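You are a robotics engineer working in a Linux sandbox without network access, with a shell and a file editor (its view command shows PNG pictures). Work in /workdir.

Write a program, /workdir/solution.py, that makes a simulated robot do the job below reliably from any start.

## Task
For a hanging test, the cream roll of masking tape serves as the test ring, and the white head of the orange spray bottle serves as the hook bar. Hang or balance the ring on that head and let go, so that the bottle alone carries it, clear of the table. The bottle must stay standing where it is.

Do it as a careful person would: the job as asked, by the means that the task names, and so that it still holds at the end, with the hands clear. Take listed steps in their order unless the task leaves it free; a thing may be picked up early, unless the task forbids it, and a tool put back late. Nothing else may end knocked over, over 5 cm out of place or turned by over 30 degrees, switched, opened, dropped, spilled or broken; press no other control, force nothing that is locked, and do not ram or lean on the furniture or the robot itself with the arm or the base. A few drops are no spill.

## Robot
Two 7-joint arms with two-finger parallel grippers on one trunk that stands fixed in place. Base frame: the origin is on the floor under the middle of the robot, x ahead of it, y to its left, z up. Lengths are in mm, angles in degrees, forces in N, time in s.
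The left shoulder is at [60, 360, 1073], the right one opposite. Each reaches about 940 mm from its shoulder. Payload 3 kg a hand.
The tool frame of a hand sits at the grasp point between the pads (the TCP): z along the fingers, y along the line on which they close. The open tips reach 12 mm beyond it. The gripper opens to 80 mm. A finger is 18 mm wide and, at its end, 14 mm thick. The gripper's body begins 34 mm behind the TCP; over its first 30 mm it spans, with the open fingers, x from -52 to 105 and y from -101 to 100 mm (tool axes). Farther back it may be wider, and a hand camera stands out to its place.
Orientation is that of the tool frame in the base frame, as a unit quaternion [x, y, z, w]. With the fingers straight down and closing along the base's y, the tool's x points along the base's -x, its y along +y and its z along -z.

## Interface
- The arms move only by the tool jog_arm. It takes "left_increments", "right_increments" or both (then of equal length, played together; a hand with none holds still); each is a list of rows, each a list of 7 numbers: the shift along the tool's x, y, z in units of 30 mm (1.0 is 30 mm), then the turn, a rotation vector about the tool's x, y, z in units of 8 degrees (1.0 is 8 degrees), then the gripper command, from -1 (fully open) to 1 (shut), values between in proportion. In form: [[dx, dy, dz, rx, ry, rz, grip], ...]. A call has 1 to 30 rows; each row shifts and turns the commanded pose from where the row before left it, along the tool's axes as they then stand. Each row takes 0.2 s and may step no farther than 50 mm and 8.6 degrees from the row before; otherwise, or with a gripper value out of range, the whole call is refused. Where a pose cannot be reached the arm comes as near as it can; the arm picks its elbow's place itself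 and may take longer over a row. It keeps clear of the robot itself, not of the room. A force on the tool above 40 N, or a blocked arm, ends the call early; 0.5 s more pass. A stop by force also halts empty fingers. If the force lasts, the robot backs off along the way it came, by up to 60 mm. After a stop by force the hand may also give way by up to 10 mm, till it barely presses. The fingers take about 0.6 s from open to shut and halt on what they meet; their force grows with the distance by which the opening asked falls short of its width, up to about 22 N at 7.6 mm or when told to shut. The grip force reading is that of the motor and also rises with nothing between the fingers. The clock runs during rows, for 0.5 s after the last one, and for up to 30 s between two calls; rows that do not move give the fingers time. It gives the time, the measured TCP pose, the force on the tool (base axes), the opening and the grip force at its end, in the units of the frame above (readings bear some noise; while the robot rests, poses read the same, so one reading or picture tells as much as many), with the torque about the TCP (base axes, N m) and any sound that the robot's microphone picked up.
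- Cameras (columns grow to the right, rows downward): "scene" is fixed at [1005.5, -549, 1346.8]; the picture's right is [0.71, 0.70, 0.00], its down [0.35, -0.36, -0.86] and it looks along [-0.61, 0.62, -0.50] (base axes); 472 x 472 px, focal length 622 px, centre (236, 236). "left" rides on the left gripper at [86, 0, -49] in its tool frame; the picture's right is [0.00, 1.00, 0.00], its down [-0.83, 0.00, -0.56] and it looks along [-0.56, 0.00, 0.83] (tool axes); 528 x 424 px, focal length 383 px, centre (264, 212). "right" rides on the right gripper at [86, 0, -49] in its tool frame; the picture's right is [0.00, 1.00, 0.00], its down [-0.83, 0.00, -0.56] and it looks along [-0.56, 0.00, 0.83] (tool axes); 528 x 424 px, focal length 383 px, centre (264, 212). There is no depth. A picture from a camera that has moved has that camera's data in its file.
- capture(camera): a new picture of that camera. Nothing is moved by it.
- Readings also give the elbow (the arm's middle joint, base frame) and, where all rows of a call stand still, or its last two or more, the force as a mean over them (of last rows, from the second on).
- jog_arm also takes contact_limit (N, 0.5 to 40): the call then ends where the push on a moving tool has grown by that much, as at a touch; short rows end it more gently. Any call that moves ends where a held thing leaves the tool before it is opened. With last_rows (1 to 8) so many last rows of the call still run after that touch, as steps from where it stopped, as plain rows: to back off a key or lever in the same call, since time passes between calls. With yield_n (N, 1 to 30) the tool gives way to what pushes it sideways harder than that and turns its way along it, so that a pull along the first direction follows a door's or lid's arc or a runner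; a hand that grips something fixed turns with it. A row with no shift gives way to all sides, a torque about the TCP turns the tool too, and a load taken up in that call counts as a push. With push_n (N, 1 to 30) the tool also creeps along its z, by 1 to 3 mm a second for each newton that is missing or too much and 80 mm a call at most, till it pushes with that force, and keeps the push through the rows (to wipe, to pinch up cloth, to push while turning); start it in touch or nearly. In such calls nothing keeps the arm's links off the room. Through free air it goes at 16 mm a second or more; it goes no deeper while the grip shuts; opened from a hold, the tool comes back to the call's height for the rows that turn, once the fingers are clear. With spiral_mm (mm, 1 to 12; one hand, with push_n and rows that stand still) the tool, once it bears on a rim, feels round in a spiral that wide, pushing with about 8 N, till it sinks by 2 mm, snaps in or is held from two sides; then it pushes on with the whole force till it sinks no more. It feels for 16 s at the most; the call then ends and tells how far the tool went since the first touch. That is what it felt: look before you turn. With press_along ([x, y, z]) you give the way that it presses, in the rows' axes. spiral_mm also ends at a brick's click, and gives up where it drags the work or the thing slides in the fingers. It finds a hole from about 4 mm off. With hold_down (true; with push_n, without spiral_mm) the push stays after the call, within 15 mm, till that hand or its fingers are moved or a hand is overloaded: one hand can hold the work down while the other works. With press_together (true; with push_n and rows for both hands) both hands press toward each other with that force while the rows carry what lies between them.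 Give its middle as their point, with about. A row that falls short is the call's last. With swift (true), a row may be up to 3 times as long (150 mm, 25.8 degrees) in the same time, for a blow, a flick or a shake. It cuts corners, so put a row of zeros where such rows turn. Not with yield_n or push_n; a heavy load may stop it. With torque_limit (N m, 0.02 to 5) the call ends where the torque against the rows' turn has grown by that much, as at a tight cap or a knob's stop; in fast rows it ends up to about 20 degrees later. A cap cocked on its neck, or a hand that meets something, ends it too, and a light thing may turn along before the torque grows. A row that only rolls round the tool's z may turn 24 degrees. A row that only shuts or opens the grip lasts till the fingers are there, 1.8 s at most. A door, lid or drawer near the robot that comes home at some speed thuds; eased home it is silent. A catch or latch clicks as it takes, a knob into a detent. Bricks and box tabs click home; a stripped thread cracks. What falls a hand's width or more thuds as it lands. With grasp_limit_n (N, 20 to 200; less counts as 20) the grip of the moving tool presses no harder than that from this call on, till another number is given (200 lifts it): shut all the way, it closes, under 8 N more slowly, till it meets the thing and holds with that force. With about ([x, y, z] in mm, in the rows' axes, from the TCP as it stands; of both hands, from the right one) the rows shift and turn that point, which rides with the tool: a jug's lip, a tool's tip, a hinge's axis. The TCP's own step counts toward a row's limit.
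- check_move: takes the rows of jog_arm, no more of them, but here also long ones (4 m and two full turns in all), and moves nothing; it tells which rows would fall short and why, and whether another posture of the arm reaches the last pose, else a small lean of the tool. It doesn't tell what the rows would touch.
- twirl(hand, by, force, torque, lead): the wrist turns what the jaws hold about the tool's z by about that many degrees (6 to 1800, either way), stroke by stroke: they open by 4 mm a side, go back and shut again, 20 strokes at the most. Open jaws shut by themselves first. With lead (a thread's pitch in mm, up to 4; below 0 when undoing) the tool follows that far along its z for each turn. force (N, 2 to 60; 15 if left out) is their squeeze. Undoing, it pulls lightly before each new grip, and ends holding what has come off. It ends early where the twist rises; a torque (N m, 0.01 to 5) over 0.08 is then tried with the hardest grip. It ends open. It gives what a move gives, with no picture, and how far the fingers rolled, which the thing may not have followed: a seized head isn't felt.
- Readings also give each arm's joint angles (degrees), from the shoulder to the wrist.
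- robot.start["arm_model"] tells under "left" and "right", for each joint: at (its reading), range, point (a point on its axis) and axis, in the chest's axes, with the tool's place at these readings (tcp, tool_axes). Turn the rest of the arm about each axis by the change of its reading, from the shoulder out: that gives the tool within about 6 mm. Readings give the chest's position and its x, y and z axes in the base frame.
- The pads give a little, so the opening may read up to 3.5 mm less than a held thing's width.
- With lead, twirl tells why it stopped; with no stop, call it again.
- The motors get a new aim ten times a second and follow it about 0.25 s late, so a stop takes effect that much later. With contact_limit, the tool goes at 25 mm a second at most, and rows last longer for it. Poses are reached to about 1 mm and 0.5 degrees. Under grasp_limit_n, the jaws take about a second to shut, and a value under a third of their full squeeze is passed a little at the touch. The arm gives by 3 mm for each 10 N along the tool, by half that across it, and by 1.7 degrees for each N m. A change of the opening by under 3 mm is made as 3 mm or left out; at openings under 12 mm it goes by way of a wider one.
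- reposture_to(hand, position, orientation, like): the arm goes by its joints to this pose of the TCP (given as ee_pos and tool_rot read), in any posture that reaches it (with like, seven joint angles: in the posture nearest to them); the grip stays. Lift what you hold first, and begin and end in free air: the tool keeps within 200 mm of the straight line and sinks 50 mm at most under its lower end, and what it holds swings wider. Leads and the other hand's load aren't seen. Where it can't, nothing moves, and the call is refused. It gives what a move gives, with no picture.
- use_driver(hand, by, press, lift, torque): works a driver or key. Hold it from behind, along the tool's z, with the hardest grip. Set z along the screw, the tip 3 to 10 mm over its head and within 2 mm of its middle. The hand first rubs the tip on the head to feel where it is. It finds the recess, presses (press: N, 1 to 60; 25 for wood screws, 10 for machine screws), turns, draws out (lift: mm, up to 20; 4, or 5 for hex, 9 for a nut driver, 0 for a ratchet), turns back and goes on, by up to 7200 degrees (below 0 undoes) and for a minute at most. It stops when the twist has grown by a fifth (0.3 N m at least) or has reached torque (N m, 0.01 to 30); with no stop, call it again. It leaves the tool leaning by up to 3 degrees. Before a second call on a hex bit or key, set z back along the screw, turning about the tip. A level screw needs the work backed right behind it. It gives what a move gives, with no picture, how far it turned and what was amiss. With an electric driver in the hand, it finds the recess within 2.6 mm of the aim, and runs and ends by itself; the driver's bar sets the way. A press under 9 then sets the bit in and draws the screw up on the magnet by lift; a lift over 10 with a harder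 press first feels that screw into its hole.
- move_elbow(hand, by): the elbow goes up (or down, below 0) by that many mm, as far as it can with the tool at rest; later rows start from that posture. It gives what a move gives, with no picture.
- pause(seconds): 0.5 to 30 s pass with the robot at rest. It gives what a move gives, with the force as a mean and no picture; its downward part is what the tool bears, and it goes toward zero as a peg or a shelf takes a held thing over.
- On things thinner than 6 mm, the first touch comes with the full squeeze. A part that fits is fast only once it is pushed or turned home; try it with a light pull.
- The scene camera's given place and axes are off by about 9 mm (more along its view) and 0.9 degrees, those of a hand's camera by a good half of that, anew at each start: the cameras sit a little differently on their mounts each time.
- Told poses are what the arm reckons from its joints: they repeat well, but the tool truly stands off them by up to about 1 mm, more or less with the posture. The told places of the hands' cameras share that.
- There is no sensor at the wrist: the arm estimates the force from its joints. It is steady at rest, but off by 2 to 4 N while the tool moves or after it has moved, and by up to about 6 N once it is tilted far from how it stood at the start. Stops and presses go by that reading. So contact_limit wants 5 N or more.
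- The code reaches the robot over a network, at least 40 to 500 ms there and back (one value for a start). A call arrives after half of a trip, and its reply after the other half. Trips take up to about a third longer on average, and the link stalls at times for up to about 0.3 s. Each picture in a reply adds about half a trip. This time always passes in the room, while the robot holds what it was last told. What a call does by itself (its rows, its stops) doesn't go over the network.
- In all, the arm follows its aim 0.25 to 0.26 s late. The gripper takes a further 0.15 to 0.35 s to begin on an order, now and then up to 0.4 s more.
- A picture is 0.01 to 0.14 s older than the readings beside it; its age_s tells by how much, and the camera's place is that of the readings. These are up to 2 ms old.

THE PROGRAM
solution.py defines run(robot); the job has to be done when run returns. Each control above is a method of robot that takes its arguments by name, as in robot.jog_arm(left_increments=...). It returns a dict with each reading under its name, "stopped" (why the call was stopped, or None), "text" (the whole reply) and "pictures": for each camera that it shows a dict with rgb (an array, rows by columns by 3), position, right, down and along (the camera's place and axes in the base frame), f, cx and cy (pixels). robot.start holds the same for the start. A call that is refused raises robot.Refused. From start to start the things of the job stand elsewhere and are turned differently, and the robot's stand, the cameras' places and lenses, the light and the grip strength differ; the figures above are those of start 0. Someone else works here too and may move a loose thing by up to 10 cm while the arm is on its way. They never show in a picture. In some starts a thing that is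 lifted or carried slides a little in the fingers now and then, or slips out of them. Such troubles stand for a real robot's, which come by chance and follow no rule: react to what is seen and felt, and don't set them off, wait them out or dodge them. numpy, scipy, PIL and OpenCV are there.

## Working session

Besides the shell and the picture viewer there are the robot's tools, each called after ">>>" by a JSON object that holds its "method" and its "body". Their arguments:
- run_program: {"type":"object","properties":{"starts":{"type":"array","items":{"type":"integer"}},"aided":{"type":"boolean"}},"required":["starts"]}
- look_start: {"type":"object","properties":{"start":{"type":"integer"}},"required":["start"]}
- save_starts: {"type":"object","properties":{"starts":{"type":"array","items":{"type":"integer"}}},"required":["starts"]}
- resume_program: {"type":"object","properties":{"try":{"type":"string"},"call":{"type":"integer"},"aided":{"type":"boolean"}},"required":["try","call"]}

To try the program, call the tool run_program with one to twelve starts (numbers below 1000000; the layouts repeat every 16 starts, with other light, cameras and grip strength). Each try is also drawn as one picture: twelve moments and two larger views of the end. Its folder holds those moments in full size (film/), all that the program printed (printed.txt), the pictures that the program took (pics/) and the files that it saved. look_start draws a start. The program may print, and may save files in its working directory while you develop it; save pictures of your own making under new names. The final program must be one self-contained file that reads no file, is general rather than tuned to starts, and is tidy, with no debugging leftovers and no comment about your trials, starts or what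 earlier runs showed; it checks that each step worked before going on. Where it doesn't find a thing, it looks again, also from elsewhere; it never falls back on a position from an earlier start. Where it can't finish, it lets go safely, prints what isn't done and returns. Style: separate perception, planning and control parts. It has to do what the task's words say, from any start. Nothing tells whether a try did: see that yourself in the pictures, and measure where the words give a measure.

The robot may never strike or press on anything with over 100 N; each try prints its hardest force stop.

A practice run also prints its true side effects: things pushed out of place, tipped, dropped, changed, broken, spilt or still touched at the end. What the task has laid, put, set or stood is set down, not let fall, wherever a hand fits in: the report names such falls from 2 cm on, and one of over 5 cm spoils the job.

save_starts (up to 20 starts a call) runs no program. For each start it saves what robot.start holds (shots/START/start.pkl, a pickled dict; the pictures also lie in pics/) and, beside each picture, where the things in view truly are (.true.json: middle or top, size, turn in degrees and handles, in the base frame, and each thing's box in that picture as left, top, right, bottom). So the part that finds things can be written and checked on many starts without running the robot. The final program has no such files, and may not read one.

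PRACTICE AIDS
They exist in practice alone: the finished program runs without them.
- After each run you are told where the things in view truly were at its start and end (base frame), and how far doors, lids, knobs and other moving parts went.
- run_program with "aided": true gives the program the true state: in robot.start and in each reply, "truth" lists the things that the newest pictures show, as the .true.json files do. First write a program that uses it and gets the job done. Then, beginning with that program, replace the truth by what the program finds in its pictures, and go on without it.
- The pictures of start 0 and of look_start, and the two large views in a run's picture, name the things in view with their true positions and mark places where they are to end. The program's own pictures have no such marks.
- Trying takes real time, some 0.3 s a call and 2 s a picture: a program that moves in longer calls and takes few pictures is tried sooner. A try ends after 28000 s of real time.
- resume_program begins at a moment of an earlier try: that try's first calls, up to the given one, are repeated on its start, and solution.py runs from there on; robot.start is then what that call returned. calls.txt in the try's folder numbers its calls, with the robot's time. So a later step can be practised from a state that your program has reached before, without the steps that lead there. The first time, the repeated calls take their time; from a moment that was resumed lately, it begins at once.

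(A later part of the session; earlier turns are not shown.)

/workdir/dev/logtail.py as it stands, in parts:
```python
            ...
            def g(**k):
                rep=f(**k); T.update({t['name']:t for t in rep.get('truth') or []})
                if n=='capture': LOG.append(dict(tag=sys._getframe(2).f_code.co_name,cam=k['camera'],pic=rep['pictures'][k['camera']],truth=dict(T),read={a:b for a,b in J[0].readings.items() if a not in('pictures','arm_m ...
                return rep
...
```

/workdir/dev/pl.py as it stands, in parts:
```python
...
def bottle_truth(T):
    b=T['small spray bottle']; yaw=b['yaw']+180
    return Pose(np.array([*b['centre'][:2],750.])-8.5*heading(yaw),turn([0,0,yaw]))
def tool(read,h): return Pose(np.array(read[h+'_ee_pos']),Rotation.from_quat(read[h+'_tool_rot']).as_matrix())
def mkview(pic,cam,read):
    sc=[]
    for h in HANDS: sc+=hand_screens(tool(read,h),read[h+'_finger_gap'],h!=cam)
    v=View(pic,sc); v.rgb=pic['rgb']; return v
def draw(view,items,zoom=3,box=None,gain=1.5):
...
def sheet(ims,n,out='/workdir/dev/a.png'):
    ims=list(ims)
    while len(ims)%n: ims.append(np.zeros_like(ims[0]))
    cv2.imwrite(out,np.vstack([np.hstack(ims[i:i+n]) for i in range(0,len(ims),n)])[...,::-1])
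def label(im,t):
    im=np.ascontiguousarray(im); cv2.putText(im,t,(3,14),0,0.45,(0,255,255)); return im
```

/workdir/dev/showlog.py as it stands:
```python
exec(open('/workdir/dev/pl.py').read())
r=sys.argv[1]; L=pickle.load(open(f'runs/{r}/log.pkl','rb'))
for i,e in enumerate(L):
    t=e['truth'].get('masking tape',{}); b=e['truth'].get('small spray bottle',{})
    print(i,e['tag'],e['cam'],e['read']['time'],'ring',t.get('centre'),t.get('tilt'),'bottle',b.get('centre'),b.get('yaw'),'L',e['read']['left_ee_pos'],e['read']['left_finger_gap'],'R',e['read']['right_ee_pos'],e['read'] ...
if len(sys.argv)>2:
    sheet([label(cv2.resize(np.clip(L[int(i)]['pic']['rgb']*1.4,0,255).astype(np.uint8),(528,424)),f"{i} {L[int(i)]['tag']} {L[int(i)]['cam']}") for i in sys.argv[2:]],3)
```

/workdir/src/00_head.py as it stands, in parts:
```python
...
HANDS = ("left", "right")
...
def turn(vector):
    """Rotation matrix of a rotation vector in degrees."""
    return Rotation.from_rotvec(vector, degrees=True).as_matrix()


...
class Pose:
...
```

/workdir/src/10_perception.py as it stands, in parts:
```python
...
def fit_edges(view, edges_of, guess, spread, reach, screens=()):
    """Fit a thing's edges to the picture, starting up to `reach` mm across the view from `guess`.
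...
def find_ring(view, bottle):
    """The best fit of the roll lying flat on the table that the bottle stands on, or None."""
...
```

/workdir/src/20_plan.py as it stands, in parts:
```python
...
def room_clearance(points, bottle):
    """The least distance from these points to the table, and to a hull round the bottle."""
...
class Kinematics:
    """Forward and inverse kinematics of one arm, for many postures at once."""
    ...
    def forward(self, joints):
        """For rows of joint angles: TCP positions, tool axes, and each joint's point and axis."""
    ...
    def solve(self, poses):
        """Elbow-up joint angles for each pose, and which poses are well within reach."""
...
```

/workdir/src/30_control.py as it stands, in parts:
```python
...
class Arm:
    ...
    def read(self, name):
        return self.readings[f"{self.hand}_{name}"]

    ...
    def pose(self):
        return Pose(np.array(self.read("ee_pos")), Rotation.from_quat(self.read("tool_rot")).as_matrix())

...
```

```bash
cd /workdir && cat > dev/t11.py <<'EOF'
exec(open('/workdir/dev/pl.py').read()); exec(open('/workdir/src/20_plan.py').read())
d=pickle.load(open('shots/0/start.pkl','rb')); arms={h:Kinematics(d,h) for h in HANDS}
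k=arms['right']; print(k.points,k.axes,k.at, k.tool.position)
for r in sorted(glob.glob('runs/01[23]*/log.pkl')):
    for e in pickle.load(open(r,'rb')):
        if e['tag'] in('pick','come_over'):
            h=e['cam']; k=arms[h]; q=np.array(e['read'][h+'_joint angles']); T=tool(e['read'],h)
            q2=k.solve([T])[0][0]; _,_,p,ax=k.forward(np.array([q,q2])); B=bottle_truth(e['truth'])
            cl=[room_clearance(p[0,5]+s*65*ax[0,5],B)[1]-55 for s in(-1,0,1)]
            if e['tag']=='pick': print(r[5:-8],e['tag'],h,q,'wrist dev %.0f elbow dev %.0f'%(np.linalg.norm(p[0,5]-p[1,5]),np.linalg.norm(p[0,3]-p[1,3])),np.array(cl))
EOF
python3 dev/t11.py; python3 dev/showlog.py 013_start41 0 1 2 6 16 17 | cut -c1-200;  python3 dev/showlog.py 013_start50 | cut -c1-200 | head -12
```

```text
[[  59.9 -360.1 1072.9]
 [  59.9 -360.1 1072.9]
 [ -60.1 -382.9 1364.3]
 [  12.7 -360.4 1396.1]
 [ 386.6 -254.1 1339.7]
 [ 386.6 -254.1 1339.7]
 [ 471.4 -230.7 1232.8]] [[ 0.   0.   1. ]
 [-0.2  1.   0. ]
 [-0.4 -0.1  0.9]
 [-0.3  1.  -0. ]
 [ 0.9  0.2 -0.3]
 [-0.3  1.   0. ]
 [ 0.   0.  -1. ]] [ 10.8 -22.7   5.9 133.    2.4  69.6  15.3] [ 471.5 -230.7 1132.8]
012_start33 pick right [ 21.5  66.8  11.9  64.3   1.   32.9 -36.1] wrist dev 7 elbow dev 16 [129.  167.5 214.8]
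012_start34 pick left [ 12.2  56.3   7.3  77.5  -8.6  46.9 -52.9] wrist dev 7 elbow dev 20 [103.4 135.5 180.1]
012_start35 pick right [ 28.3  66.9  12.5  61.1 -13.8  43.5  -3.9] wrist dev 10 elbow dev 25 [103.2 160.4 220.8]
012_start36 pick left [ 12.4  54.2   6.8  84.3  -1.4  33.  -27.9] wrist dev 6 elbow dev 14 [117.7 150.9 195.5]
012_start37 pick right [ 26.9  66.7  11.9  58.7 -13.4  55.5 -20.7] wrist dev 8 elbow dev 23 [ 20.9  85.9 150.8]
012_start37 pick right [ 24.5  60.6   9.2  69.6 -10.3  50.6  95.8] wrist dev 8 elbow dev 22 [ -7.1  54.9 118.9]
012_start37 pick right [ 26.   64.4  11.4  62.6 -12.8  54.3 -36.5] wrist dev 8 elbow dev 24 [ 12.1  77.  142. ]
012_start38 pick left [ 17.3  51.7   7.4  86.2  -8.7  42.6 -32.2] wrist dev 7 elbow dev 21 [106.6 133.3 174.1]
013_start39 pick left [ 10.3  46.5   5.8  96.4  -6.9  37.4 -40.5] wrist dev 7 elbow dev 18 [ 94.1 126.5 171.7]
013_start40 pick left [ 15.9  49.9   7.8  89.8  -9.2  40.8 -47.5] wrist dev 7 elbow dev 23 [120.5 148.4 189.3]
013_start40 pick left [ 16.9  51.9   9.4  88.6   0.9  33.7 -53.6] wrist dev 7 elbow dev 17 [105.  133.6 175.4]
013_start41 pick left [ 9.9 42.4  4.9 99.  -5.  39.1  2.6] wrist dev 5 elbow dev 14 [115.2 166.4 222.9]
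013_start41 pick left [13.4 54.6  3.9 78.5  2.  55.4 30. ] wrist dev 2 elbow dev 6 [ 58.  118.  180.5]
013_start41 pick left [  8.3  43.6   2.  105.1  -0.9  21.5  -4.2] wrist dev 2 elbow dev 4 [157.  212.8 271.7]
013_start41 pick left [ 14.2  40.9   3.9 110.7  -1.9  18.9 -11.4] wrist dev 4 elbow dev 9 [132.2 169.4 216.3]
013_start42 pick left [ 15.3  47.7   8.7  89.9  -9.   43.  -47.5] wrist dev 9 elbow dev 25 [119.2 147.3 188.3]
013_start42 pick left [ 14.7  50.7   6.1  88.2  -7.2  41.5 -21. ] wrist dev 6 elbow dev 18 [125.1 163.4 211.3]
013_start43 pick right [ 17.3  65.9   8.6  59.3  -9.1  55.2 -49.1] wrist dev 5 elbow dev 16 [ 30.2  72.1 126.2]
013_start44 pick right [ 28.5  70.1  10.5  51.6 -11.5  59.  -21.9] wrist dev 6 elbow dev 16 [ 23.5  88.2 153. ]
013_start44 pick left [ 17.7  68.1  10.4  57.8  -4.7  46.8 -36.1] wrist dev 7 elbow dev 16 [ 83.7 130.9 185.5]
013_start45 pick right [ 29.   59.3  10.   68.1 -10.8  53.5  10.8] wrist dev 8 elbow dev 23 [ 21.3  82.  145.2]
013_start45 pick left [ 16.3  49.5   8.5  90.9 -10.1  40.2 -15.3] wrist dev 9 elbow dev 26 [130.4 170.8 219.9]
013_start46 pick right [ 24.3  67.7  11.5  56.3 -12.1  56.9 -54.7] wrist dev 7 elbow dev 20 [ 68.9 125.6 186.1]
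013_start47 pick right [ 29.6  64.   10.7  63.2 -12.1  53.6  11.5] wrist dev 8 elbow dev 22 [ 26.8  88.1 151.5]
013_start48 pick right [ 25.6  56.4   9.7  77.6 -11.1  47.1   8.8] wrist dev 8 elbow dev 25 [ 25.4  88.7 152.9]
013_start48 pick right [ 17.5  69.2   8.6  53.   -9.   58.4 -64.4] wrist dev 5 elbow dev 13 [-25.5  -5.   48.8]
013_start49 pick right [ 22.8  70.   11.1  57.7   1.2  35.9 -35.7] wrist dev 6 elbow dev 13 [119.9 161.  210.3]
013_start50 pick left [ 14.1  57.5   6.1  74.9  -6.9  48.1 -37.9] wrist dev 5 elbow dev 16 [ 92.4 123.1 167.3]
013_start50 pick left [ 12.2  56.7   7.2  78.9   1.6  37.2 -45.4] wrist dev 4 elbow dev 11 [101.5 139.7 188.1]
013_start50 pick left [ 12.7  57.2   6.9  75.6  -8.5  47.7 -52.7] wrist dev 6 elbow dev 18 [ 98.2 130.7 175.8]
013_start50 pick left [11.5 63.7  2.  62.9 -2.5 53.4 28.6] wrist dev 1 elbow dev 4 [102.2 156.  214.3]
013_start50 pick left [  4.1  59.4  17.1  76.4 -11.5  39.3 -39.4] wrist dev 15 elbow dev 39 [110.8 147.7 194.9]
013_start50 pick left [11.6 63.6  0.8 62.   9.  60.2 52.5] wrist dev 1 elbow dev 3 [103.2 161.1 222. ]
013_start50 pick left [ 14.2  61.1   5.9  68.1  -6.7  51.1 -38.6] wrist dev 5 elbow dev 14 [ 78.6 113.8 161.5]
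013_start50 pick left [ 12.1  59.9   7.1  72.8   1.5  40.4 -45.6] wrist dev 5 elbow dev 11 [ 89.8 132.  183.3]
0 look_around left 0.0 ring [700.0, 150.0, 762.0] 0 bottle [685.0, -42.0, 862.0] -90.0 L [596.3, 310.5, 1150.6] 80.0 R [635.6, -264.6, 1136.9] 80.0
1 look_around right 0.0 ring [700.0, 150.0, 762.0] 0 bottle [685.0, -42.0, 862.0] -90.0 L [596.3, 310.5, 1150.6] 80.0 R [635.6, -264.6, 1136.9] 80.0
2 look_around scene 0.0 ring [700.0, 150.0, 762.0] 0 bottle [685.0, -42.0, 862.0] -90.0 L [596.3, 310.5, 1150.6] 80.0 R [635.6, -264.6, 1136.9] 80.0
3 look_around left 0.0 ring [700.0, 150.0, 762.0] 0 bottle [685.0, -42.0, 862.0] -90.0 L [596.3, 310.5, 1150.6] 80.0 R [635.6, -264.6, 1136.9] 80.0
4 look_around right 0.0 ring [700.0, 150.0, 762.0] 0 bottle [685.0, -42.0, 862.0] -90.0 L [596.3, 310.5, 1150.6] 80.0 R [635.6, -264.6, 1136.9] 80.0
5 look_around scene 0.0 ring [700.0, 150.0, 762.0] 0 bottle [685.0, -42.0, 862.0] -90.0 L [596.3, 310.5, 1150.6] 80.0 R [635.6, -264.6, 1136.9] 80.0
6 survey_head right 15.6 ring [700.0, 150.0, 762.0] 0 bottle [685.0, -42.0, 862.0] -90.0 L [460.5, 359.5, 1162.9] 80.0 R [702.4, -153.2, 1030.2] 80.0
7 look_around left 15.6 ring [700.0, 150.0, 762.0] 0 bottle [685.0, -42.0, 862.0] -90.0 L [460.5, 359.5, 1162.9] 80.0 R [702.4, -153.2, 1030.2] 80.0
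8 look_around right 15.6 ring [700.0, 150.0, 762.0] 0 bottle [685.0, -42.0, 862.0] -90.0 L [460.5, 359.5, 1162.9] 80.0 R [702.4, -153.2, 1030.2] 80.0
9 look_around scene 15.6 ring [700.0, 150.0, 762.0] 0 bottle [685.0, -42.0, 862.0] -90.0 L [460.5, 359.5, 1162.9] 80.0 R [702.4, -153.2, 1030.2] 80.0
10 look_around left 26.1 ring [700.0, 150.0, 762.0] 0 bottle [685.0, -42.0, 862.0] -90.0 L [460.4, 359.6, 1162.9] 80.0 R [702.3, -153.3, 1030.2] 80.0
11 look_around right 26.1 ring [700.0, 150.0, 762.0] 0 bottle [685.0, -42.0, 862.0] -90.0 L [460.4, 359.6, 1162.9] 80.0 R [702.3, -153.3, 1030.2] 80.0
12 look_around scene 26.1 ring [700.0, 150.0, 762.0] 0 bottle [685.0, -42.0, 862.0] -90.0 L [460.4, 359.6, 1162.9] 80.0 R [702.3, -153.3, 1030.2] 80.0
13 survey_head right 31.6 ring [700.0, 150.0, 762.0] 0 bottle [685.0, -42.0, 862.0] -90.0 L [460.7, 359.8, 1162.7] 80.0 R [695.9, -197.5, 1118.0] 80.0
14 come_over left 36.4 ring [700.0, 150.0, 762.0] 0 bottle [685.0, -42.0, 862.0] -90.0 L [704.6, 192.9, 883.0] 46.0 R [695.5, -197.0, 1118.3] 80.0
15 pick left 41.3 ring [721.0, 201.0, 762.0] 0 bottle [685.0, -42.0, 862.0] -90.0 L [703.9, 194.2, 795.4] 46.0 R [696.0, -196.9, 1118.1] 80.0
16 look_around left 44.8 ring [721.0, 201.0, 762.0] 0 bottle [685.0, -42.0, 862.0] -90.0 L [703.5, 194.5, 874.3] 46.0 R [696.0, -196.9, 1118.1] 80.0
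17 look_around right 44.8 ring [721.0, 201.0, 762.0] 0 bottle [685.0, -42.0, 862.0] -90.0 L [703.5, 194.5, 874.3] 46.0 R [696.0, -196.9, 1118.1] 80.0
18 look_around scene 44.8 ring [721.0, 201.0, 762.0] 0 bottle [685.0, -42.0, 862.0] -90.0 L [703.5, 194.5, 874.3] 46.0 R [696.0, -196.9, 1118.1] 80.0
19 survey_head right 53.6 ring [721.0, 201.0, 762.0] 0 bottle [685.0, -42.0, 862.0] -90.0 L [459.7, 360.1, 1162.9] 46.0 R [697.4, -176.3, 1069.0] 80.0
20 come_over left 58.5 ring [721.0, 201.0, 762.0] 0 bottle [685.0, -42.0, 862.0] -90.0 L [679.2, 168.3, 882.5] 46.0 R [696.9, -176.4, 1068.6] 80.0
21 look_around left 60.3 ring [721.0, 201.0, 762.0] 0 bottle [685.0, -42.0, 862.0] -90.0 L [679.0, 168.7, 882.3] 46.0 R [696.9, -176.4, 1068.1] 80.0
22 look_around right 60.3 ring [721.0, 201.0, 762.0] 0 bottle [685.0, -42.0, 862.0] -90.0 L [679.0, 168.7, 882.3] 46.0 R [696.9, -176.4, 1068.1] 80.0
23 look_around scene 60.3 ring [721.0, 201.0, 762.0] 0 bottle [685.0, -42.0, 862.0] -90.0 L [679.0, 168.7, 882.3] 46.0 R [696.9, -176.4, 1068.1] 80.0
24 survey_head right 69.8 ring [721.0, 201.0, 762.0] 0 bottle [685.0, -42.0, 862.0] -90.0 L [460.5, 359.1, 1163.2] 46.0 R [691.6, -214.0, 1102.3] 80.0
25 come_over left 75.0 ring [721.0, 201.0, 762.0] 0 bottle [685.0, -42.0, 862.0] -90.0 L [744.3, 163.6, 880.9] 46.0 R [692.3, -213.6, 1101.9] 80.0
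26 pick left 81.5 ring [721.0, 201.0, 762.0] 0 bottle [685.0, -42.0, 862.0] -90.0 L [727.0, 150.8, 770.3] 46.0 R [692.5, -213.5, 1101.6] 80.0
27 look_around left 87.9 ring [717.0, 194.0, 762.0] 0 bottle [685.0, -42.0, 862.0] -90.0 L [726.8, 150.5, 879.3] 0.0 R [692.6, -213.5, 1101.5] 80.0
28 look_around right 87.9 ring [717.0, 194.0, 762.0] 0 bottle [685.0, -42.0, 862.0] -90.0 L [726.8, 150.5, 879.3] 0.0 R [692.6, -213.5, 1101.5] 80.0
29 look_around scene 87.9 ring [717.0, 194.0, 762.0] 0 bottle [685.0, -42.0, 862.0] -90.0 L [726.8, 150.5, 879.3] 0.0 R [692.6, -213.5, 1101.5] 80.0
30 survey_head right 96.7 ring [717.0, 194.0, 762.0] 0 bottle [685.0, -42.0, 862.0] -90.0 L [460.5, 359.6, 1163.4] 0.0 R [697.8, -176.6, 1072.8] 80.0
31 come_over left 101.5 ring [717.0, 194.0, 762.0] 0 bottle [685.0, -42.0, 862.0] -90.0 L [705.8, 239.3, 884.6] 46.4 R [698.0, -176.6, 1072.8] 80.0
32 pick left 108.3 ring [717.0, 194.0, 762.0] 0 bottle [685.0, -42.0, 862.0] -90.0 L [718.8, 239.7, 770.9] 46.4 R [697.8, -176.3, 1072.9] 80.0
33 look_around left 114.5 ring [706.0, 196.0, 762.0] 0 bottle [685.0, -42.0, 862.0] -90.0 L [718.2, 240.3, 879.6] 0.0 R [697.9, -176.3, 1072.7] 80.0
34 look_around right 114.5 ring [706.0, 196.0, 762.0] 0 bottle [685.0, -42.0, 862.0] -90.0 L [718.2, 240.3, 879.6] 0.0 R [697.9, -176.3, 1072.7] 80.0
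35 look_around scene 114.5 ring [706.0, 196.0, 762.0] 0 bottle [685.0, -42.0, 862.0] -90.0 L [718.2, 240.3, 879.6] 0.0 R [697.9, -176.3, 1072.7] 80.0
36 survey_head right 122.5 ring [706.0, 196.0, 762.0] 0 bottle [685.0, -42.0, 862.0] -90.0 L [459.8, 359.5, 1162.4] 0.0 R [700.4, -162.5, 1086.2] 80.0
37 come_over left 127.2 ring [706.0, 196.0, 762.0] 0 bottle [685.0, -42.0, 862.0] -90.0 L [654.3, 163.7, 884.0] 45.9 R [700.4, -162.9, 1086.0] 80.0
38 pick left 133.8 ring [706.0, 196.0, 762.0] 0 bottle [685.0, -42.0, 862.0] -90.0 L [672.8, 157.1, 770.4] 45.9 R [700.3, -162.5, 1086.0] 80.0
39 gauge right 141.1 ring [678.0, -33.0, 1009.0] 5 bottle [685.0, -42.0, 862.0] -90.0 L [631.5, -33.6, 1019.4] 18.1 R [700.5, -162.6, 1085.9] 80.0
40 gauge right 144.9 ring [684.0, -34.0, 984.0] 1 bottle [685.0, -42.0, 862.0] -90.0 L [638.0, -35.0, 993.4] 17.9 R [700.4, -162.7, 1086.0] 80.0
41 gauge right 146.3 ring [684.0, -34.0, 984.0] 1 bottle [685.0, -42.0, 862.0] -90.0 L [638.0, -35.0, 993.5] 30.9 R [700.5, -162.7, 1086.0] 80.0
42 look_around left 152.8 ring [684.0, -34.0, 984.0] 1 bottle [685.0, -42.0, 862.0] -90.0 L [461.6, 359.9, 1161.9] 30.9 R [700.6, -162.7, 1085.9] 80.0
43 look_around right 152.8 ring [684.0, -34.0, 984.0] 1 bottle [685.0, -42.0, 862.0] -90.0 L [461.6, 359.9, 1161.9] 30.9 R [700.6, -162.7, 1085.9] 80.0
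44 look_around scene 152.8 ring [684.0, -34.0, 984.0] 1 bottle [685.0, -42.0, 862.0] -90.0 L [461.6, 359.9, 1161.9] 30.9 R [700.6, -162.7, 1085.9] 80.0
45 confirm_rest right 159.1 ring [684.0, -34.0, 984.0] 1 bottle [685.0, -42.0, 862.0] -90.0 L [461.6, 359.8, 1162.2] 30.9 R [700.5, -162.7, 1086.0] 80.0
0 look_around left 0.0 ring [800.0, 150.0, 762.0] 0 bottle [785.0, -42.0, 862.0] -90.0 L [508.3, 259.6, 1125.5] 79.9 R [568.2, -218.1, 1128.0] 79.9
1 look_around right 0.0 ring [800.0, 150.0, 762.0] 0 bottle [785.0, -42.0, 862.0] -90.0 L [508.3, 259.6, 1125.5] 79.9 R [568.2, -218.1, 1128.0] 79.9
2 look_around scene 0.0 ring [800.0, 150.0, 762.0] 0 bottle [785.0, -42.0, 862.0] -90.0 L [508.3, 259.6, 1125.5] 79.9 R [568.2, -218.1, 1128.0] 79.9
3 look_around left 0.0 ring [800.0, 150.0, 762.0] 0 bottle [785.0, -42.0, 862.0] -90.0 L [508.3, 259.6, 1125.5] 79.9 R [568.2, -218.1, 1128.0] 79.9
4 look_around right 0.0 ring [800.0, 150.0, 762.0] 0 bottle [785.0, -42.0, 862.0] -90.0 L [508.3, 259.6, 1125.5] 79.9 R [568.2, -218.1, 1128.0] 79.9
5 look_around scene 0.0 ring [800.0, 150.0, 762.0] 0 bottle [785.0, -42.0, 862.0] -90.0 L [508.3, 259.6, 1125.5] 79.9 R [568.2, -218.1, 1128.0] 79.9
6 survey_head right 19.8 ring [800.0, 150.0, 762.0] 0 bottle [785.0, -42.0, 862.0] -90.0 L [459.9, 359.6, 1163.3] 79.9 R [762.9, -188.5, 1137.1] 79.9
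7 come_over left 25.8 ring [800.0, 150.0, 762.0] 0 bottle [785.0, -42.0, 862.0] -90.0 L [754.1, 130.0, 887.4] 45.9 R [762.7, -188.3, 1137.2] 79.9
8 look_around left 28.4 ring [800.0, 150.0, 762.0] 0 bottle [785.0, -42.0, 862.0] -90.0 L [753.7, 129.9, 887.1] 45.9 R [762.9, -188.6, 1137.1] 79.9
9 look_around right 28.4 ring [800.0, 150.0, 762.0] 0 bottle [785.0, -42.0, 862.0] -90.0 L [753.7, 129.9, 887.1] 45.9 R [762.9, -188.6, 1137.1] 79.9
10 look_around scene 28.4 ring [800.0, 150.0, 762.0] 0 bottle [785.0, -42.0, 862.0] -90.0 L [753.7, 129.9, 887.1] 45.9 R [762.9, -188.6, 1137.1] 79.9
11 survey_head right 38.9 ring [800.0, 150.0, 762.0] 0 bottle [785.0, -42.0, 862.0] -90.0 L [460.2, 361.1, 1162.1] 45.9 R [787.6, -186.2, 1137.0] 79.9
```

View /workdir/dev/a.png

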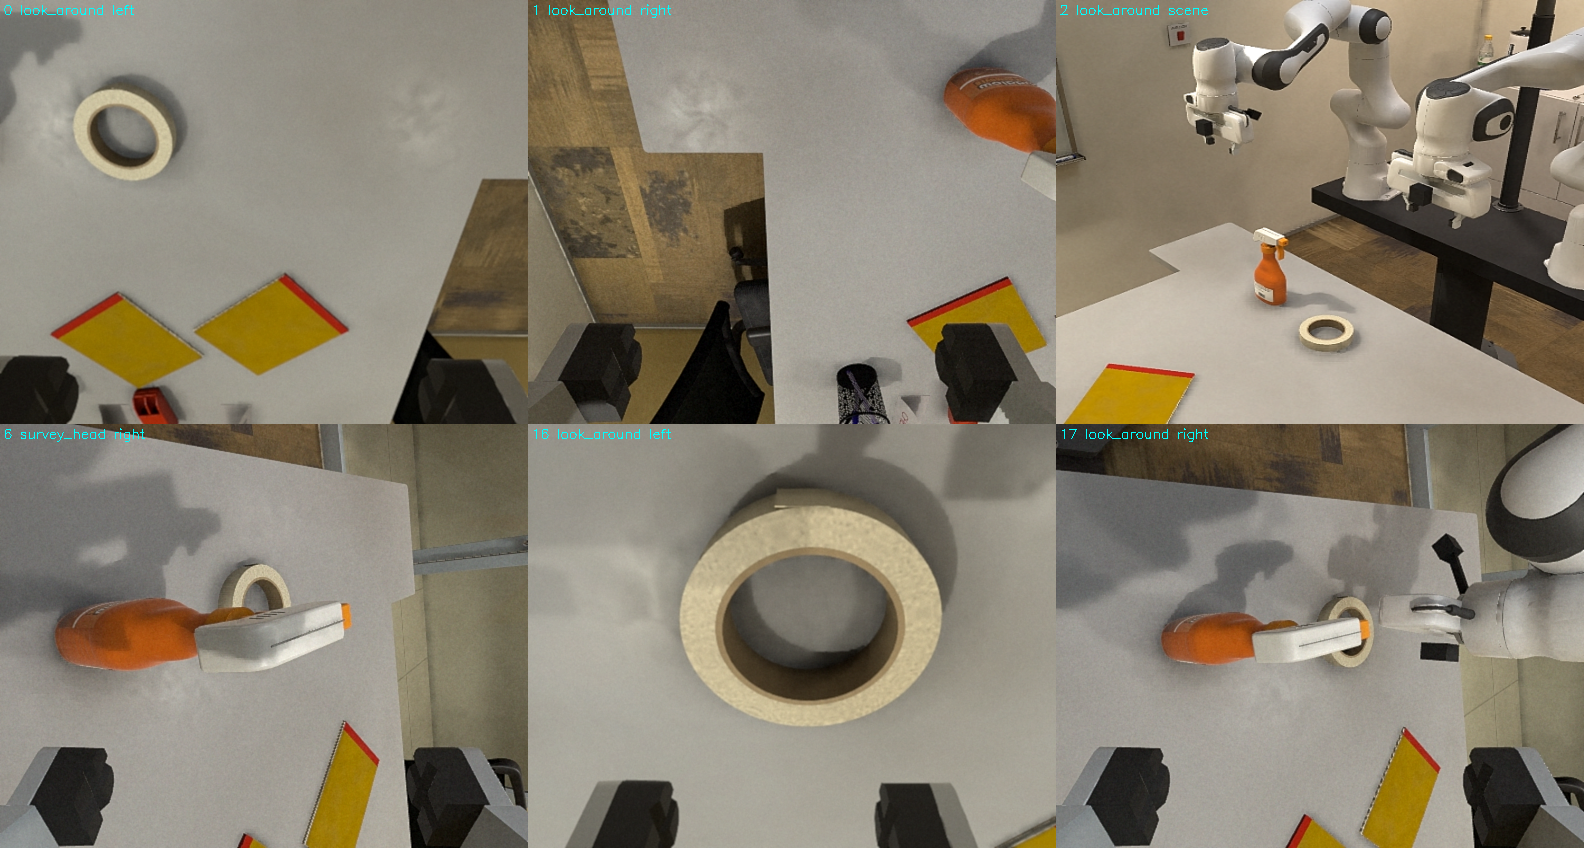

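```bash
cd /workdir && cat > dev/t12.py <<'EOF'
exec(open('/workdir/dev/pl.py').read())
ims=[]
for r in sorted(glob.glob('runs/01[23]*/log.pkl')):
    for i,e in enumerate(pickle.load(open(r,'rb'))):
        if e['tag']=='come_over':
            v=mkview(e['pic'],e['cam'],e['read']); B=bottle_truth(e['truth']); R=Pose(np.array(e['truth']['masking tape']['centre']))
            f=find_ring(v,B); g=fit_edges(v,ring_edges,R,(30,30,8,1.5,1.5,1),12.)
            print(r[5:-8],i,None if f is None else (f.pose.position-R.position,round(f.support,2),len(f.found)),'| from truth',round(g.support,2),len(g.found),g.pose.position-R.position)
            if f is None or f.support<.68 or (r[5:-8],i) in(('013_start41',20),('013_start50',7)): ims.append(label(draw(v,[(ring_edges,g.pose,())],1,None),f"{r[5:-8]} {i}"))
sheet([cv2.resize(i,(528,424)) for i in ims[:9]],3)
EOF
python3 dev/t12.py
```

```text
012_start33 6 (array([0.8, 5.3, 6. ]), 0.93, 252) | from truth 0.93 253 [0.8 5.3 6. ]
012_start33 11 (array([-3.5,  2.1,  0.3]), 0.91, 313) | from truth 0.91 311 [-3.5  2.1  0.3]
012_start34 7 (array([ 1.3, -1.2,  0.9]), 0.94, 321) | from truth 0.94 321 [ 1.3 -1.2  0.9]
012_start35 10 (array([ 0.2, -0.6,  6.2]), 0.98, 336) | from truth 0.99 338 [ 0.2 -0.5  6.2]
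012_start35 15 (array([5.8, 1.3, 4.7]), 0.9, 310) | from truth 0.9 310 [5.8 1.3 4.8]
012_start36 7 (array([-5.1,  6.8,  2.1]), 0.91, 311) | from truth 0.93 318 [-5.1  6.9  2.1]
012_start37 7 (array([-6.6, -1.8, -0.3]), 0.88, 299) | from truth 0.88 299 [-6.6 -1.8 -0.3]
012_start37 13 (array([ 2.4,  5.4, -0.3]), 0.96, 329) | from truth 0.96 330 [ 2.3  5.5 -0.3]
012_start37 19 (array([-5.7, -2.8, -0.4]), 0.89, 301) | from truth 0.89 300 [-5.7 -2.8 -0.4]
012_start38 7 (array([-1. ,  2.7,  5.2]), 0.94, 323) | from truth 0.95 325 [-0.9  2.7  5.3]
013_start39 7 (array([-2. ,  1.6,  3.4]), 0.97, 331) | from truth 0.97 332 [-2.   1.6  3.4]
013_start40 7 (array([-3.9,  6.2,  6. ]), 0.93, 317) | from truth 0.94 318 [-3.9  6.2  6.1]
013_start40 13 (array([-4.1,  7. ,  4.3]), 0.97, 334) | from truth 0.97 334 [-4.1  7.   4.3]
013_start41 14 (array([-8.2, -1.1, 11.5]), 0.94, 321) | from truth 0.94 322 [-8.2 -1.1 11.5]
013_start41 20 (array([-8. ,  2.7, 12.2]), 0.92, 313) | from truth 0.92 314 [-8.   2.7 12.2]
013_start41 25 (array([-5.3, -4.8, 12.8]), 0.9, 290) | from truth 0.9 290 [-5.3 -4.8 12.8]
013_start41 31 (array([-10.6,  -0.3,  10.7]), 0.96, 329) | from truth 0.96 329 [-10.6  -0.3  10.6]
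013_start41 37 (array([-9.5,  1.4, 10.6]), 0.95, 326) | from truth 0.94 324 [-9.5  1.4 10.7]
013_start42 7 (array([-0.1,  2.1,  3.9]), 0.94, 317) | from truth 0.94 319 [-0.   2.1  3.9]
013_start42 13 (array([-1.4,  1.8,  4.2]), 0.9, 307) | from truth 0.9 307 [-1.4  1.8  4.2]
013_start43 6 (array([-0.3, -5.2, -6.3]), 0.96, 326) | from truth 0.96 327 [-0.3 -5.2 -6.3]
013_start43 11 (array([-1.7, -2.1,  4.3]), 0.95, 325) | from truth 0.95 324 [-1.7 -2.1  4.2]
013_start44 7 (array([0.2, 4.9, 2. ]), 0.88, 299) | from truth 0.88 300 [0.2 4.9 2. ]
013_start44 13 (array([ 1. , -0.9,  2.5]), 0.96, 330) | from truth 0.96 331 [ 1.  -0.9  2.5]
013_start45 7 (array([-1.1, -6.8,  9.1]), 0.94, 323) | from truth 0.95 325 [-1.1 -6.8  9.1]
013_start45 13 (array([-1.8,  4.5,  4.1]), 0.95, 320) | from truth 0.95 321 [-1.8  4.5  4.1]
013_start46 6 (array([-6.6, -0.9,  0.9]), 0.97, 335) | from truth 0.97 335 [-6.6 -0.9  0.9]
013_start46 11 (array([-2.1, -1. ,  1.9]), 0.89, 302) | from truth 0.89 303 [-2.1 -1.   1.9]
013_start47 7 (array([-0.8,  2.8,  7.4]), 0.96, 330) | from truth 0.96 329 [-0.8  2.8  7.3]
013_start48 7 (array([-3.3, -3.9,  9.1]), 0.93, 317) | from truth 0.93 317 [-3.3 -3.9  9.1]
013_start48 13 (array([ 2.1, -4.7,  8.4]), 0.94, 320) | from truth 0.94 322 [ 2.1 -4.7  8.4]
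013_start49 6 (array([ 1.5, -1.7,  4.8]), 0.99, 313) | from truth 0.99 313 [ 1.5 -1.7  4.8]
013_start49 10 (array([ 1.2, -1.6,  5.4]), 0.98, 336) | from truth 0.98 338 [ 1.2 -1.7  5.4]
013_start49 14 (array([ 0.9, -2.1,  5.1]), 0.98, 338) | from truth 0.98 337 [ 0.9 -2.1  5.1]
013_start49 18 (array([ 2. , -0.2,  5.1]), 0.99, 340) | from truth 0.99 340 [ 2.  -0.2  5.1]
013_start49 22 (array([ 1.3, -1.4,  5.1]), 0.99, 339) | from truth 0.99 339 [ 1.4 -1.4  5.1]
013_start49 27 (array([-0.8, -7.5,  8.6]), 0.95, 327) | from truth 0.94 326 [-0.8 -7.5  8.6]
013_start50 7 (array([ 1.6, -2.6, -2.9]), 0.93, 320) | from truth 0.93 320 [ 1.6 -2.6 -2.9]
013_start50 12 (array([ 0.9, -2.5, -2.9]), 0.93, 318) | from truth 0.94 321 [ 0.9 -2.5 -2.9]
013_start50 18 (array([ 0.8, -3.1, -2.7]), 0.96, 331) | from truth 0.97 333 [ 0.8 -3.1 -2.7]
013_start50 29 (array([ 0.6, -1.8, -2.8]), 0.94, 321) | from truth 0.94 321 [ 0.6 -1.7 -2.8]
013_start50 35 (array([ 2.3, -0.4, -3.1]), 0.96, 328) | from truth 0.96 327 [ 2.3 -0.4 -3.1]
013_start50 41 (array([ 0.9, -2.4, -2.6]), 0.94, 323) | from truth 0.94 324 [ 1.  -2.4 -2.6]
013_start50 47 (array([ 1.2,  0.3, -3.1]), 0.93, 299) | from truth 0.93 299 [ 1.3  0.2 -3.2]
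013_start50 53 (array([ 0.8, -1.7, -2.9]), 0.92, 316) | from truth 0.93 316 [ 0.8 -1.7 -2.9]
013_start50 59 (array([ 1.5, -3.1, -2.6]), 0.97, 332) | from truth 0.96 330 [ 1.5 -3.1 -2.6]
```

View /workdir/dev/a.png

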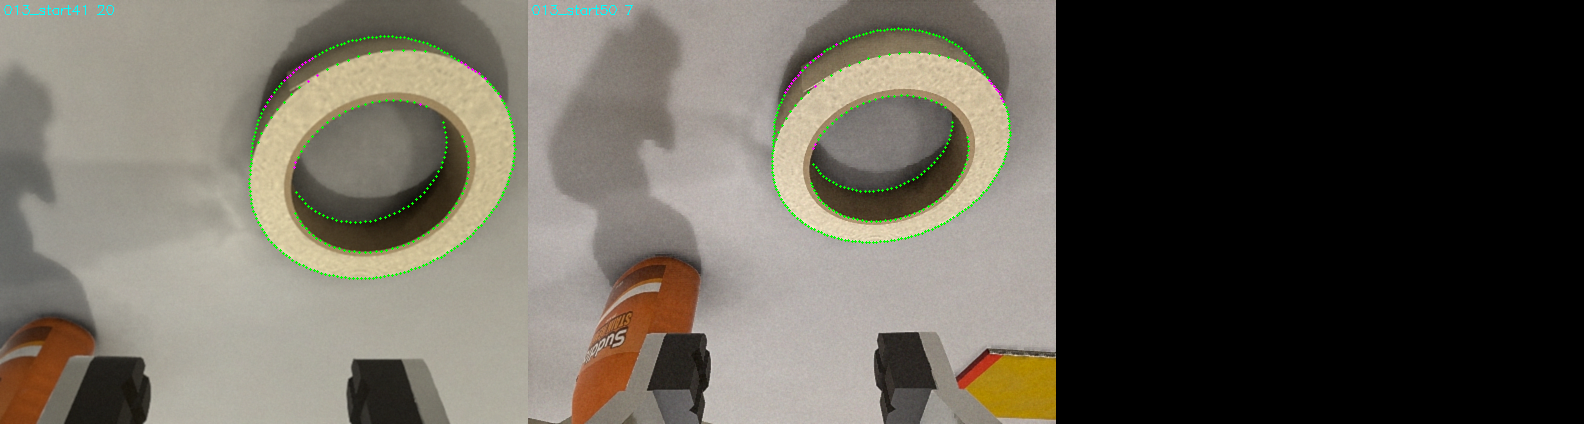

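```bash
cd /workdir && cat > dev/t13.py <<'EOF'
exec(open('/workdir/dev/pl.py').read())
for r,i,b in (('013_start41',20,[678.6,-49.1,747.7]),('013_start50',7,[783.8,-50.3,754.4])):
    e=pickle.load(open(f'runs/{r}/log.pkl','rb'))[i]; v=mkview(e['pic'],e['cam'],e['read'])
    print(e['pic']['position'],e['pic'].get('age_s'))
    for yaw in (88,90,92):
      for dz in (-6,-3,0,3,6):
        f=find_ring(v,Pose(np.array(b)+[0,0,dz],turn([0,0,yaw])))
        print(r,yaw,dz,None if f is None else (f.pose.position,round(f.support,2),len(f.found)))
EOF
python3 dev/t13.py; sed -n 10,18p runs/013_start50/calls.txt; ls runs/013_start50/pics | head -20
```

```text
[618.1 228.8 931.3] 0.044
013_start41 88 -6 None
013_start41 88 -3 None
013_start41 88 0 None
013_start41 88 3 (array([713. , 203.7, 774.2]), 0.92, 313)
013_start41 88 6 (array([713. , 203.7, 774.2]), 0.93, 317)
013_start41 90 -6 None
013_start41 90 -3 None
013_start41 90 0 None
013_start41 90 3 (array([713. , 203.7, 774.2]), 0.92, 313)
013_start41 90 6 (array([713. , 203.7, 774.2]), 0.93, 317)
013_start41 92 -6 None
013_start41 92 -3 None
013_start41 92 0 None
013_start41 92 3 (array([713. , 203.7, 774.2]), 0.92, 313)
013_start41 92 6 (array([713. , 203.7, 774.2]), 0.93, 317)
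[687.7 195.9 920.8] 0.022
013_start50 88 -6 (array([801.6, 147.4, 759.1]), 0.93, 320)
013_start50 88 -3 (array([801.6, 147.4, 759.1]), 0.93, 320)
013_start50 88 0 None
013_start50 88 3 None
013_start50 88 6 None
013_start50 90 -6 (array([801.6, 147.4, 759.1]), 0.93, 320)
013_start50 90 -3 (array([801.6, 147.4, 759.1]), 0.93, 320)
013_start50 90 0 None
013_start50 90 3 None
013_start50 90 6 None
013_start50 92 -6 (array([801.6, 147.4, 759.1]), 0.93, 320)
013_start50 92 -3 (array([801.6, 147.4, 759.1]), 0.93, 320)
013_start50 92 0 None
013_start50 92 3 None
013_start50 92 6 None
10 25.8 s jog_arm
11 26.2 s capture
12 28.4 s pause
13 28.7 s capture
14 29.1 s capture
15 29.6 s capture
16 37.3 s jog_arm
17 38.9 s jog_arm
18 39.2 s capture
000_left.json
000_left.png
000_right.json
000_right.png
000_scene.json
000_scene.png
001_left.json
001_left.png
002_right.json
002_right.png
003_scene.json
003_scene.png
004_left.json
004_left.png
006_right.json
006_right.png
007_scene.json
007_scene.png
011_right.json
011_right.png
```

```bash
cd /workdir && python3 dev/showlog.py 013_start50 | cut -c1-200 | sed -n 19,29p; python3 dev/showlog.py 013_start45 | cut -c1-200 | sed -n 7,12p; sed -n 10,20p runs/013_start45/calls.txt;  python3 dev/showlog.py 013_start49 | cut -c1-200 | sed -n 7,24p; sed -n 8,32p runs/013_start49/calls.txt
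```

```text
18 come_over left 78.5 ring [812.0, 147.0, 762.0] 0 bottle [785.0, -42.0, 862.0] -90.0 L [760.5, 139.2, 883.2] 45.5 R [760.6, -185.8, 1133.1] 79.9
19 pick left 86.3 ring [812.0, 147.0, 762.0] 0 bottle [785.0, -42.0, 862.0] -90.0 L [772.0, 119.8, 770.4] 45.5 R [760.6, -185.8, 1133.1] 79.9
20 gauge right 94.2 ring [782.0, -38.0, 1009.0] 3 bottle [785.0, -42.0, 862.0] -90.0 L [736.2, -36.0, 1017.8] 15.8 R [760.6, -185.9, 1133.3] 79.9
21 gauge right 98.4 ring [785.0, -33.0, 986.0] 2 bottle [785.0, -42.0, 862.0] -90.0 L [739.2, -30.5, 994.3] 15.8 R [760.5, -185.7, 1133.3] 79.9
22 gauge right 103.4 ring [785.0, -37.0, 986.0] 3 bottle [785.0, -42.0, 862.0] -90.0 L [739.1, -34.6, 993.7] 15.8 R [760.5, -185.6, 1133.4] 79.9
23 gauge right 106.0 ring [786.0, -44.0, 981.0] 5 bottle [785.0, -42.0, 862.0] -90.0 L [738.9, -34.9, 993.6] 30.7 R [760.6, -185.6, 1133.3] 79.9
24 gauge right 108.2 ring [785.0, -36.0, 983.0] 2 bottle [788.0, -40.0, 863.0] -90.0 L [738.8, -35.1, 993.6] 18.5 R [760.6, -185.7, 1133.3] 79.9
25 look_around left 119.5 ring [806.0, 149.0, 762.0] 0 bottle [785.0, -42.0, 862.0] -90.0 L [772.4, 120.4, 879.5] 0.0 R [760.7, -185.6, 1133.2] 79.9
26 look_around right 119.5 ring [806.0, 149.0, 762.0] 0 bottle [785.0, -42.0, 862.0] -90.0 L [772.4, 120.4, 879.5] 0.0 R [760.7, -185.6, 1133.2] 79.9
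27 look_around scene 119.5 ring [806.0, 149.0, 762.0] 0 bottle [785.0, -42.0, 862.0] -90.0 L [772.4, 120.4, 879.5] 0.0 R [760.7, -185.6, 1133.2] 79.9
28 survey_head right 130.6 ring [806.0, 149.0, 762.0] 0 bottle [785.0, -42.0, 862.0] -90.0 L [460.2, 359.5, 1163.0] 0.0 R [786.6, -187.1, 1133.5] 79.9
6 survey_head left 16.5 ring [700.0, 50.0, 762.0] 0 bottle [685.0, -142.0, 862.0] -90.0 L [699.6, -1.6, 1077.1] 80.1 R [460.2, -360.1, 1162.9] 80.1
7 come_over right 28.7 ring [700.0, 50.0, 762.0] 0 bottle [685.0, -142.0, 862.0] -90.0 L [459.2, 360.0, 1162.9] 80.1 R [671.7, 92.3, 891.4] 46.1
8 pick right 35.4 ring [728.0, 111.0, 762.0] 0 bottle [685.0, -142.0, 862.0] -90.0 L [459.2, 360.0, 1162.9] 80.1 R [674.6, 82.9, 794.7] 46.1
9 look_around left 41.7 ring [728.0, 111.0, 762.0] 0 bottle [685.0, -142.0, 862.0] -90.0 L [459.3, 360.0, 1162.9] 80.1 R [674.6, 83.1, 883.0] 0.0
10 look_around right 41.7 ring [728.0, 111.0, 762.0] 0 bottle [685.0, -142.0, 862.0] -90.0 L [459.3, 360.0, 1162.9] 80.1 R [674.6, 83.1, 883.0] 0.0
11 look_around scene 41.7 ring [728.0, 111.0, 762.0] 0 bottle [685.0, -142.0, 862.0] -90.0 L [459.3, 360.0, 1162.9] 80.1 R [674.6, 83.1, 883.0] 0.0
10 21.7 s jog_arm
11 28.7 s jog_arm
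12 29.0 s capture
13 31.0 s jog_arm
14 34.4 s jog_arm
15 35.4 s jog_arm
16 35.6 s capture
17 37.9 s jog_arm
18 39.7 s pause
19 41.7 s jog_arm
20 42.0 s capture
6 come_over left 23.7 ring [900.0, 50.0, 762.0] 0 bottle [885.0, -142.0, 862.0] -90.0 L [815.5, 67.0, 881.5] 0.0 R [460.0, -359.7, 1162.2] 79.9
7 look_around left 40.5 ring [960.0, 72.0, 762.0] 0 bottle [885.0, -142.0, 862.0] -90.0 L [767.6, 40.5, 896.1] 0.0 R [460.0, -359.6, 1162.2] 79.9
8 look_around right 40.5 ring [960.0, 72.0, 762.0] 0 bottle [885.0, -142.0, 862.0] -90.0 L [767.6, 40.5, 896.1] 0.0 R [460.0, -359.6, 1162.2] 79.9
9 look_around scene 40.5 ring [960.0, 72.0, 762.0] 0 bottle [885.0, -142.0, 862.0] -90.0 L [767.6, 40.5, 896.1] 0.0 R [460.0, -359.6, 1162.2] 79.9
10 come_over left 52.1 ring [960.0, 72.0, 762.0] 0 bottle [885.0, -142.0, 862.0] -90.0 L [833.8, 98.9, 878.5] 0.0 R [460.0, -359.7, 1162.2] 79.9
11 look_around left 66.4 ring [958.0, 72.0, 762.0] 0 bottle [885.0, -142.0, 862.0] -90.0 L [766.2, 56.9, 882.1] 0.0 R [459.9, -359.6, 1162.2] 79.9
12 look_around right 66.4 ring [958.0, 72.0, 762.0] 0 bottle [885.0, -142.0, 862.0] -90.0 L [766.2, 56.9, 882.1] 0.0 R [459.9, -359.6, 1162.2] 79.9
13 look_around scene 66.4 ring [958.0, 72.0, 762.0] 0 bottle [885.0, -142.0, 862.0] -90.0 L [766.2, 56.9, 882.1] 0.0 R [459.9, -359.6, 1162.2] 79.9
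14 come_over left 78.7 ring [958.0, 72.0, 762.0] 0 bottle [885.0, -142.0, 862.0] -90.0 L [830.7, 99.1, 877.8] 0.0 R [459.9, -359.7, 1162.1] 79.9
15 look_around left 93.8 ring [956.0, 71.0, 762.0] 0 bottle [885.0, -142.0, 862.0] -90.0 L [765.4, 55.2, 884.0] 0.0 R [459.9, -359.8, 1162.1] 79.9
16 look_around right 93.8 ring [956.0, 71.0, 762.0] 0 bottle [885.0, -142.0, 862.0] -90.0 L [765.4, 55.2, 884.0] 0.0 R [459.9, -359.8, 1162.1] 79.9
17 look_around scene 93.8 ring [956.0, 71.0, 762.0] 0 bottle [885.0, -142.0, 862.0] -90.0 L [765.4, 55.2, 884.0] 0.0 R [459.9, -359.8, 1162.1] 79.9
18 come_over left 105.7 ring [956.0, 71.0, 762.0] 0 bottle [885.0, -142.0, 862.0] -90.0 L [829.6, 98.5, 878.6] 0.0 R [459.7, -359.9, 1162.2] 79.9
19 look_around left 119.7 ring [955.0, 71.0, 762.0] 0 bottle [885.0, -142.0, 862.0] -90.0 L [762.7, 57.7, 881.0] 0.0 R [460.0, -359.7, 1162.1] 79.9
20 look_around right 119.7 ring [955.0, 71.0, 762.0] 0 bottle [885.0, -142.0, 862.0] -90.0 L [762.7, 57.7, 881.0] 0.0 R [460.0, -359.7, 1162.1] 79.9
21 look_around scene 119.7 ring [955.0, 71.0, 762.0] 0 bottle [885.0, -142.0, 862.0] -90.0 L [762.7, 57.7, 881.0] 0.0 R [460.0, -359.7, 1162.1] 79.9
22 come_over left 131.3 ring [955.0, 71.0, 762.0] 0 bottle [885.0, -142.0, 862.0] -90.0 L [828.7, 97.8, 879.0] 0.0 R [459.9, -359.8, 1162.2] 79.9
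23 look_around left 145.3 ring [812.0, 45.0, 762.0] 0 bottle [885.0, -142.0, 862.0] -90.0 L [762.3, 52.2, 909.4] 0.0 R [460.0, -359.8, 1162.0] 79.9
8 23.7 s jog_arm
9 23.8 s capture
10 25.8 s jog_arm
11 30.9 s jog_arm
12 32.0 s jog_arm
13 37.5 s jog_arm
14 38.3 s jog_arm
15 40.5 s jog_arm
16 40.6 s capture
17 40.8 s capture
18 40.9 s capture
19 52.1 s jog_arm
20 52.1 s capture
21 54.1 s jog_arm
22 58.6 s jog_arm
23 63.2 s jog_arm
24 64.0 s jog_arm
25 66.4 s jog_arm
26 66.5 s capture
27 66.6 s capture
28 66.8 s capture
29 78.7 s jog_arm
30 78.8 s capture
31 80.7 s jog_arm
32 85.3 s jog_arm
```

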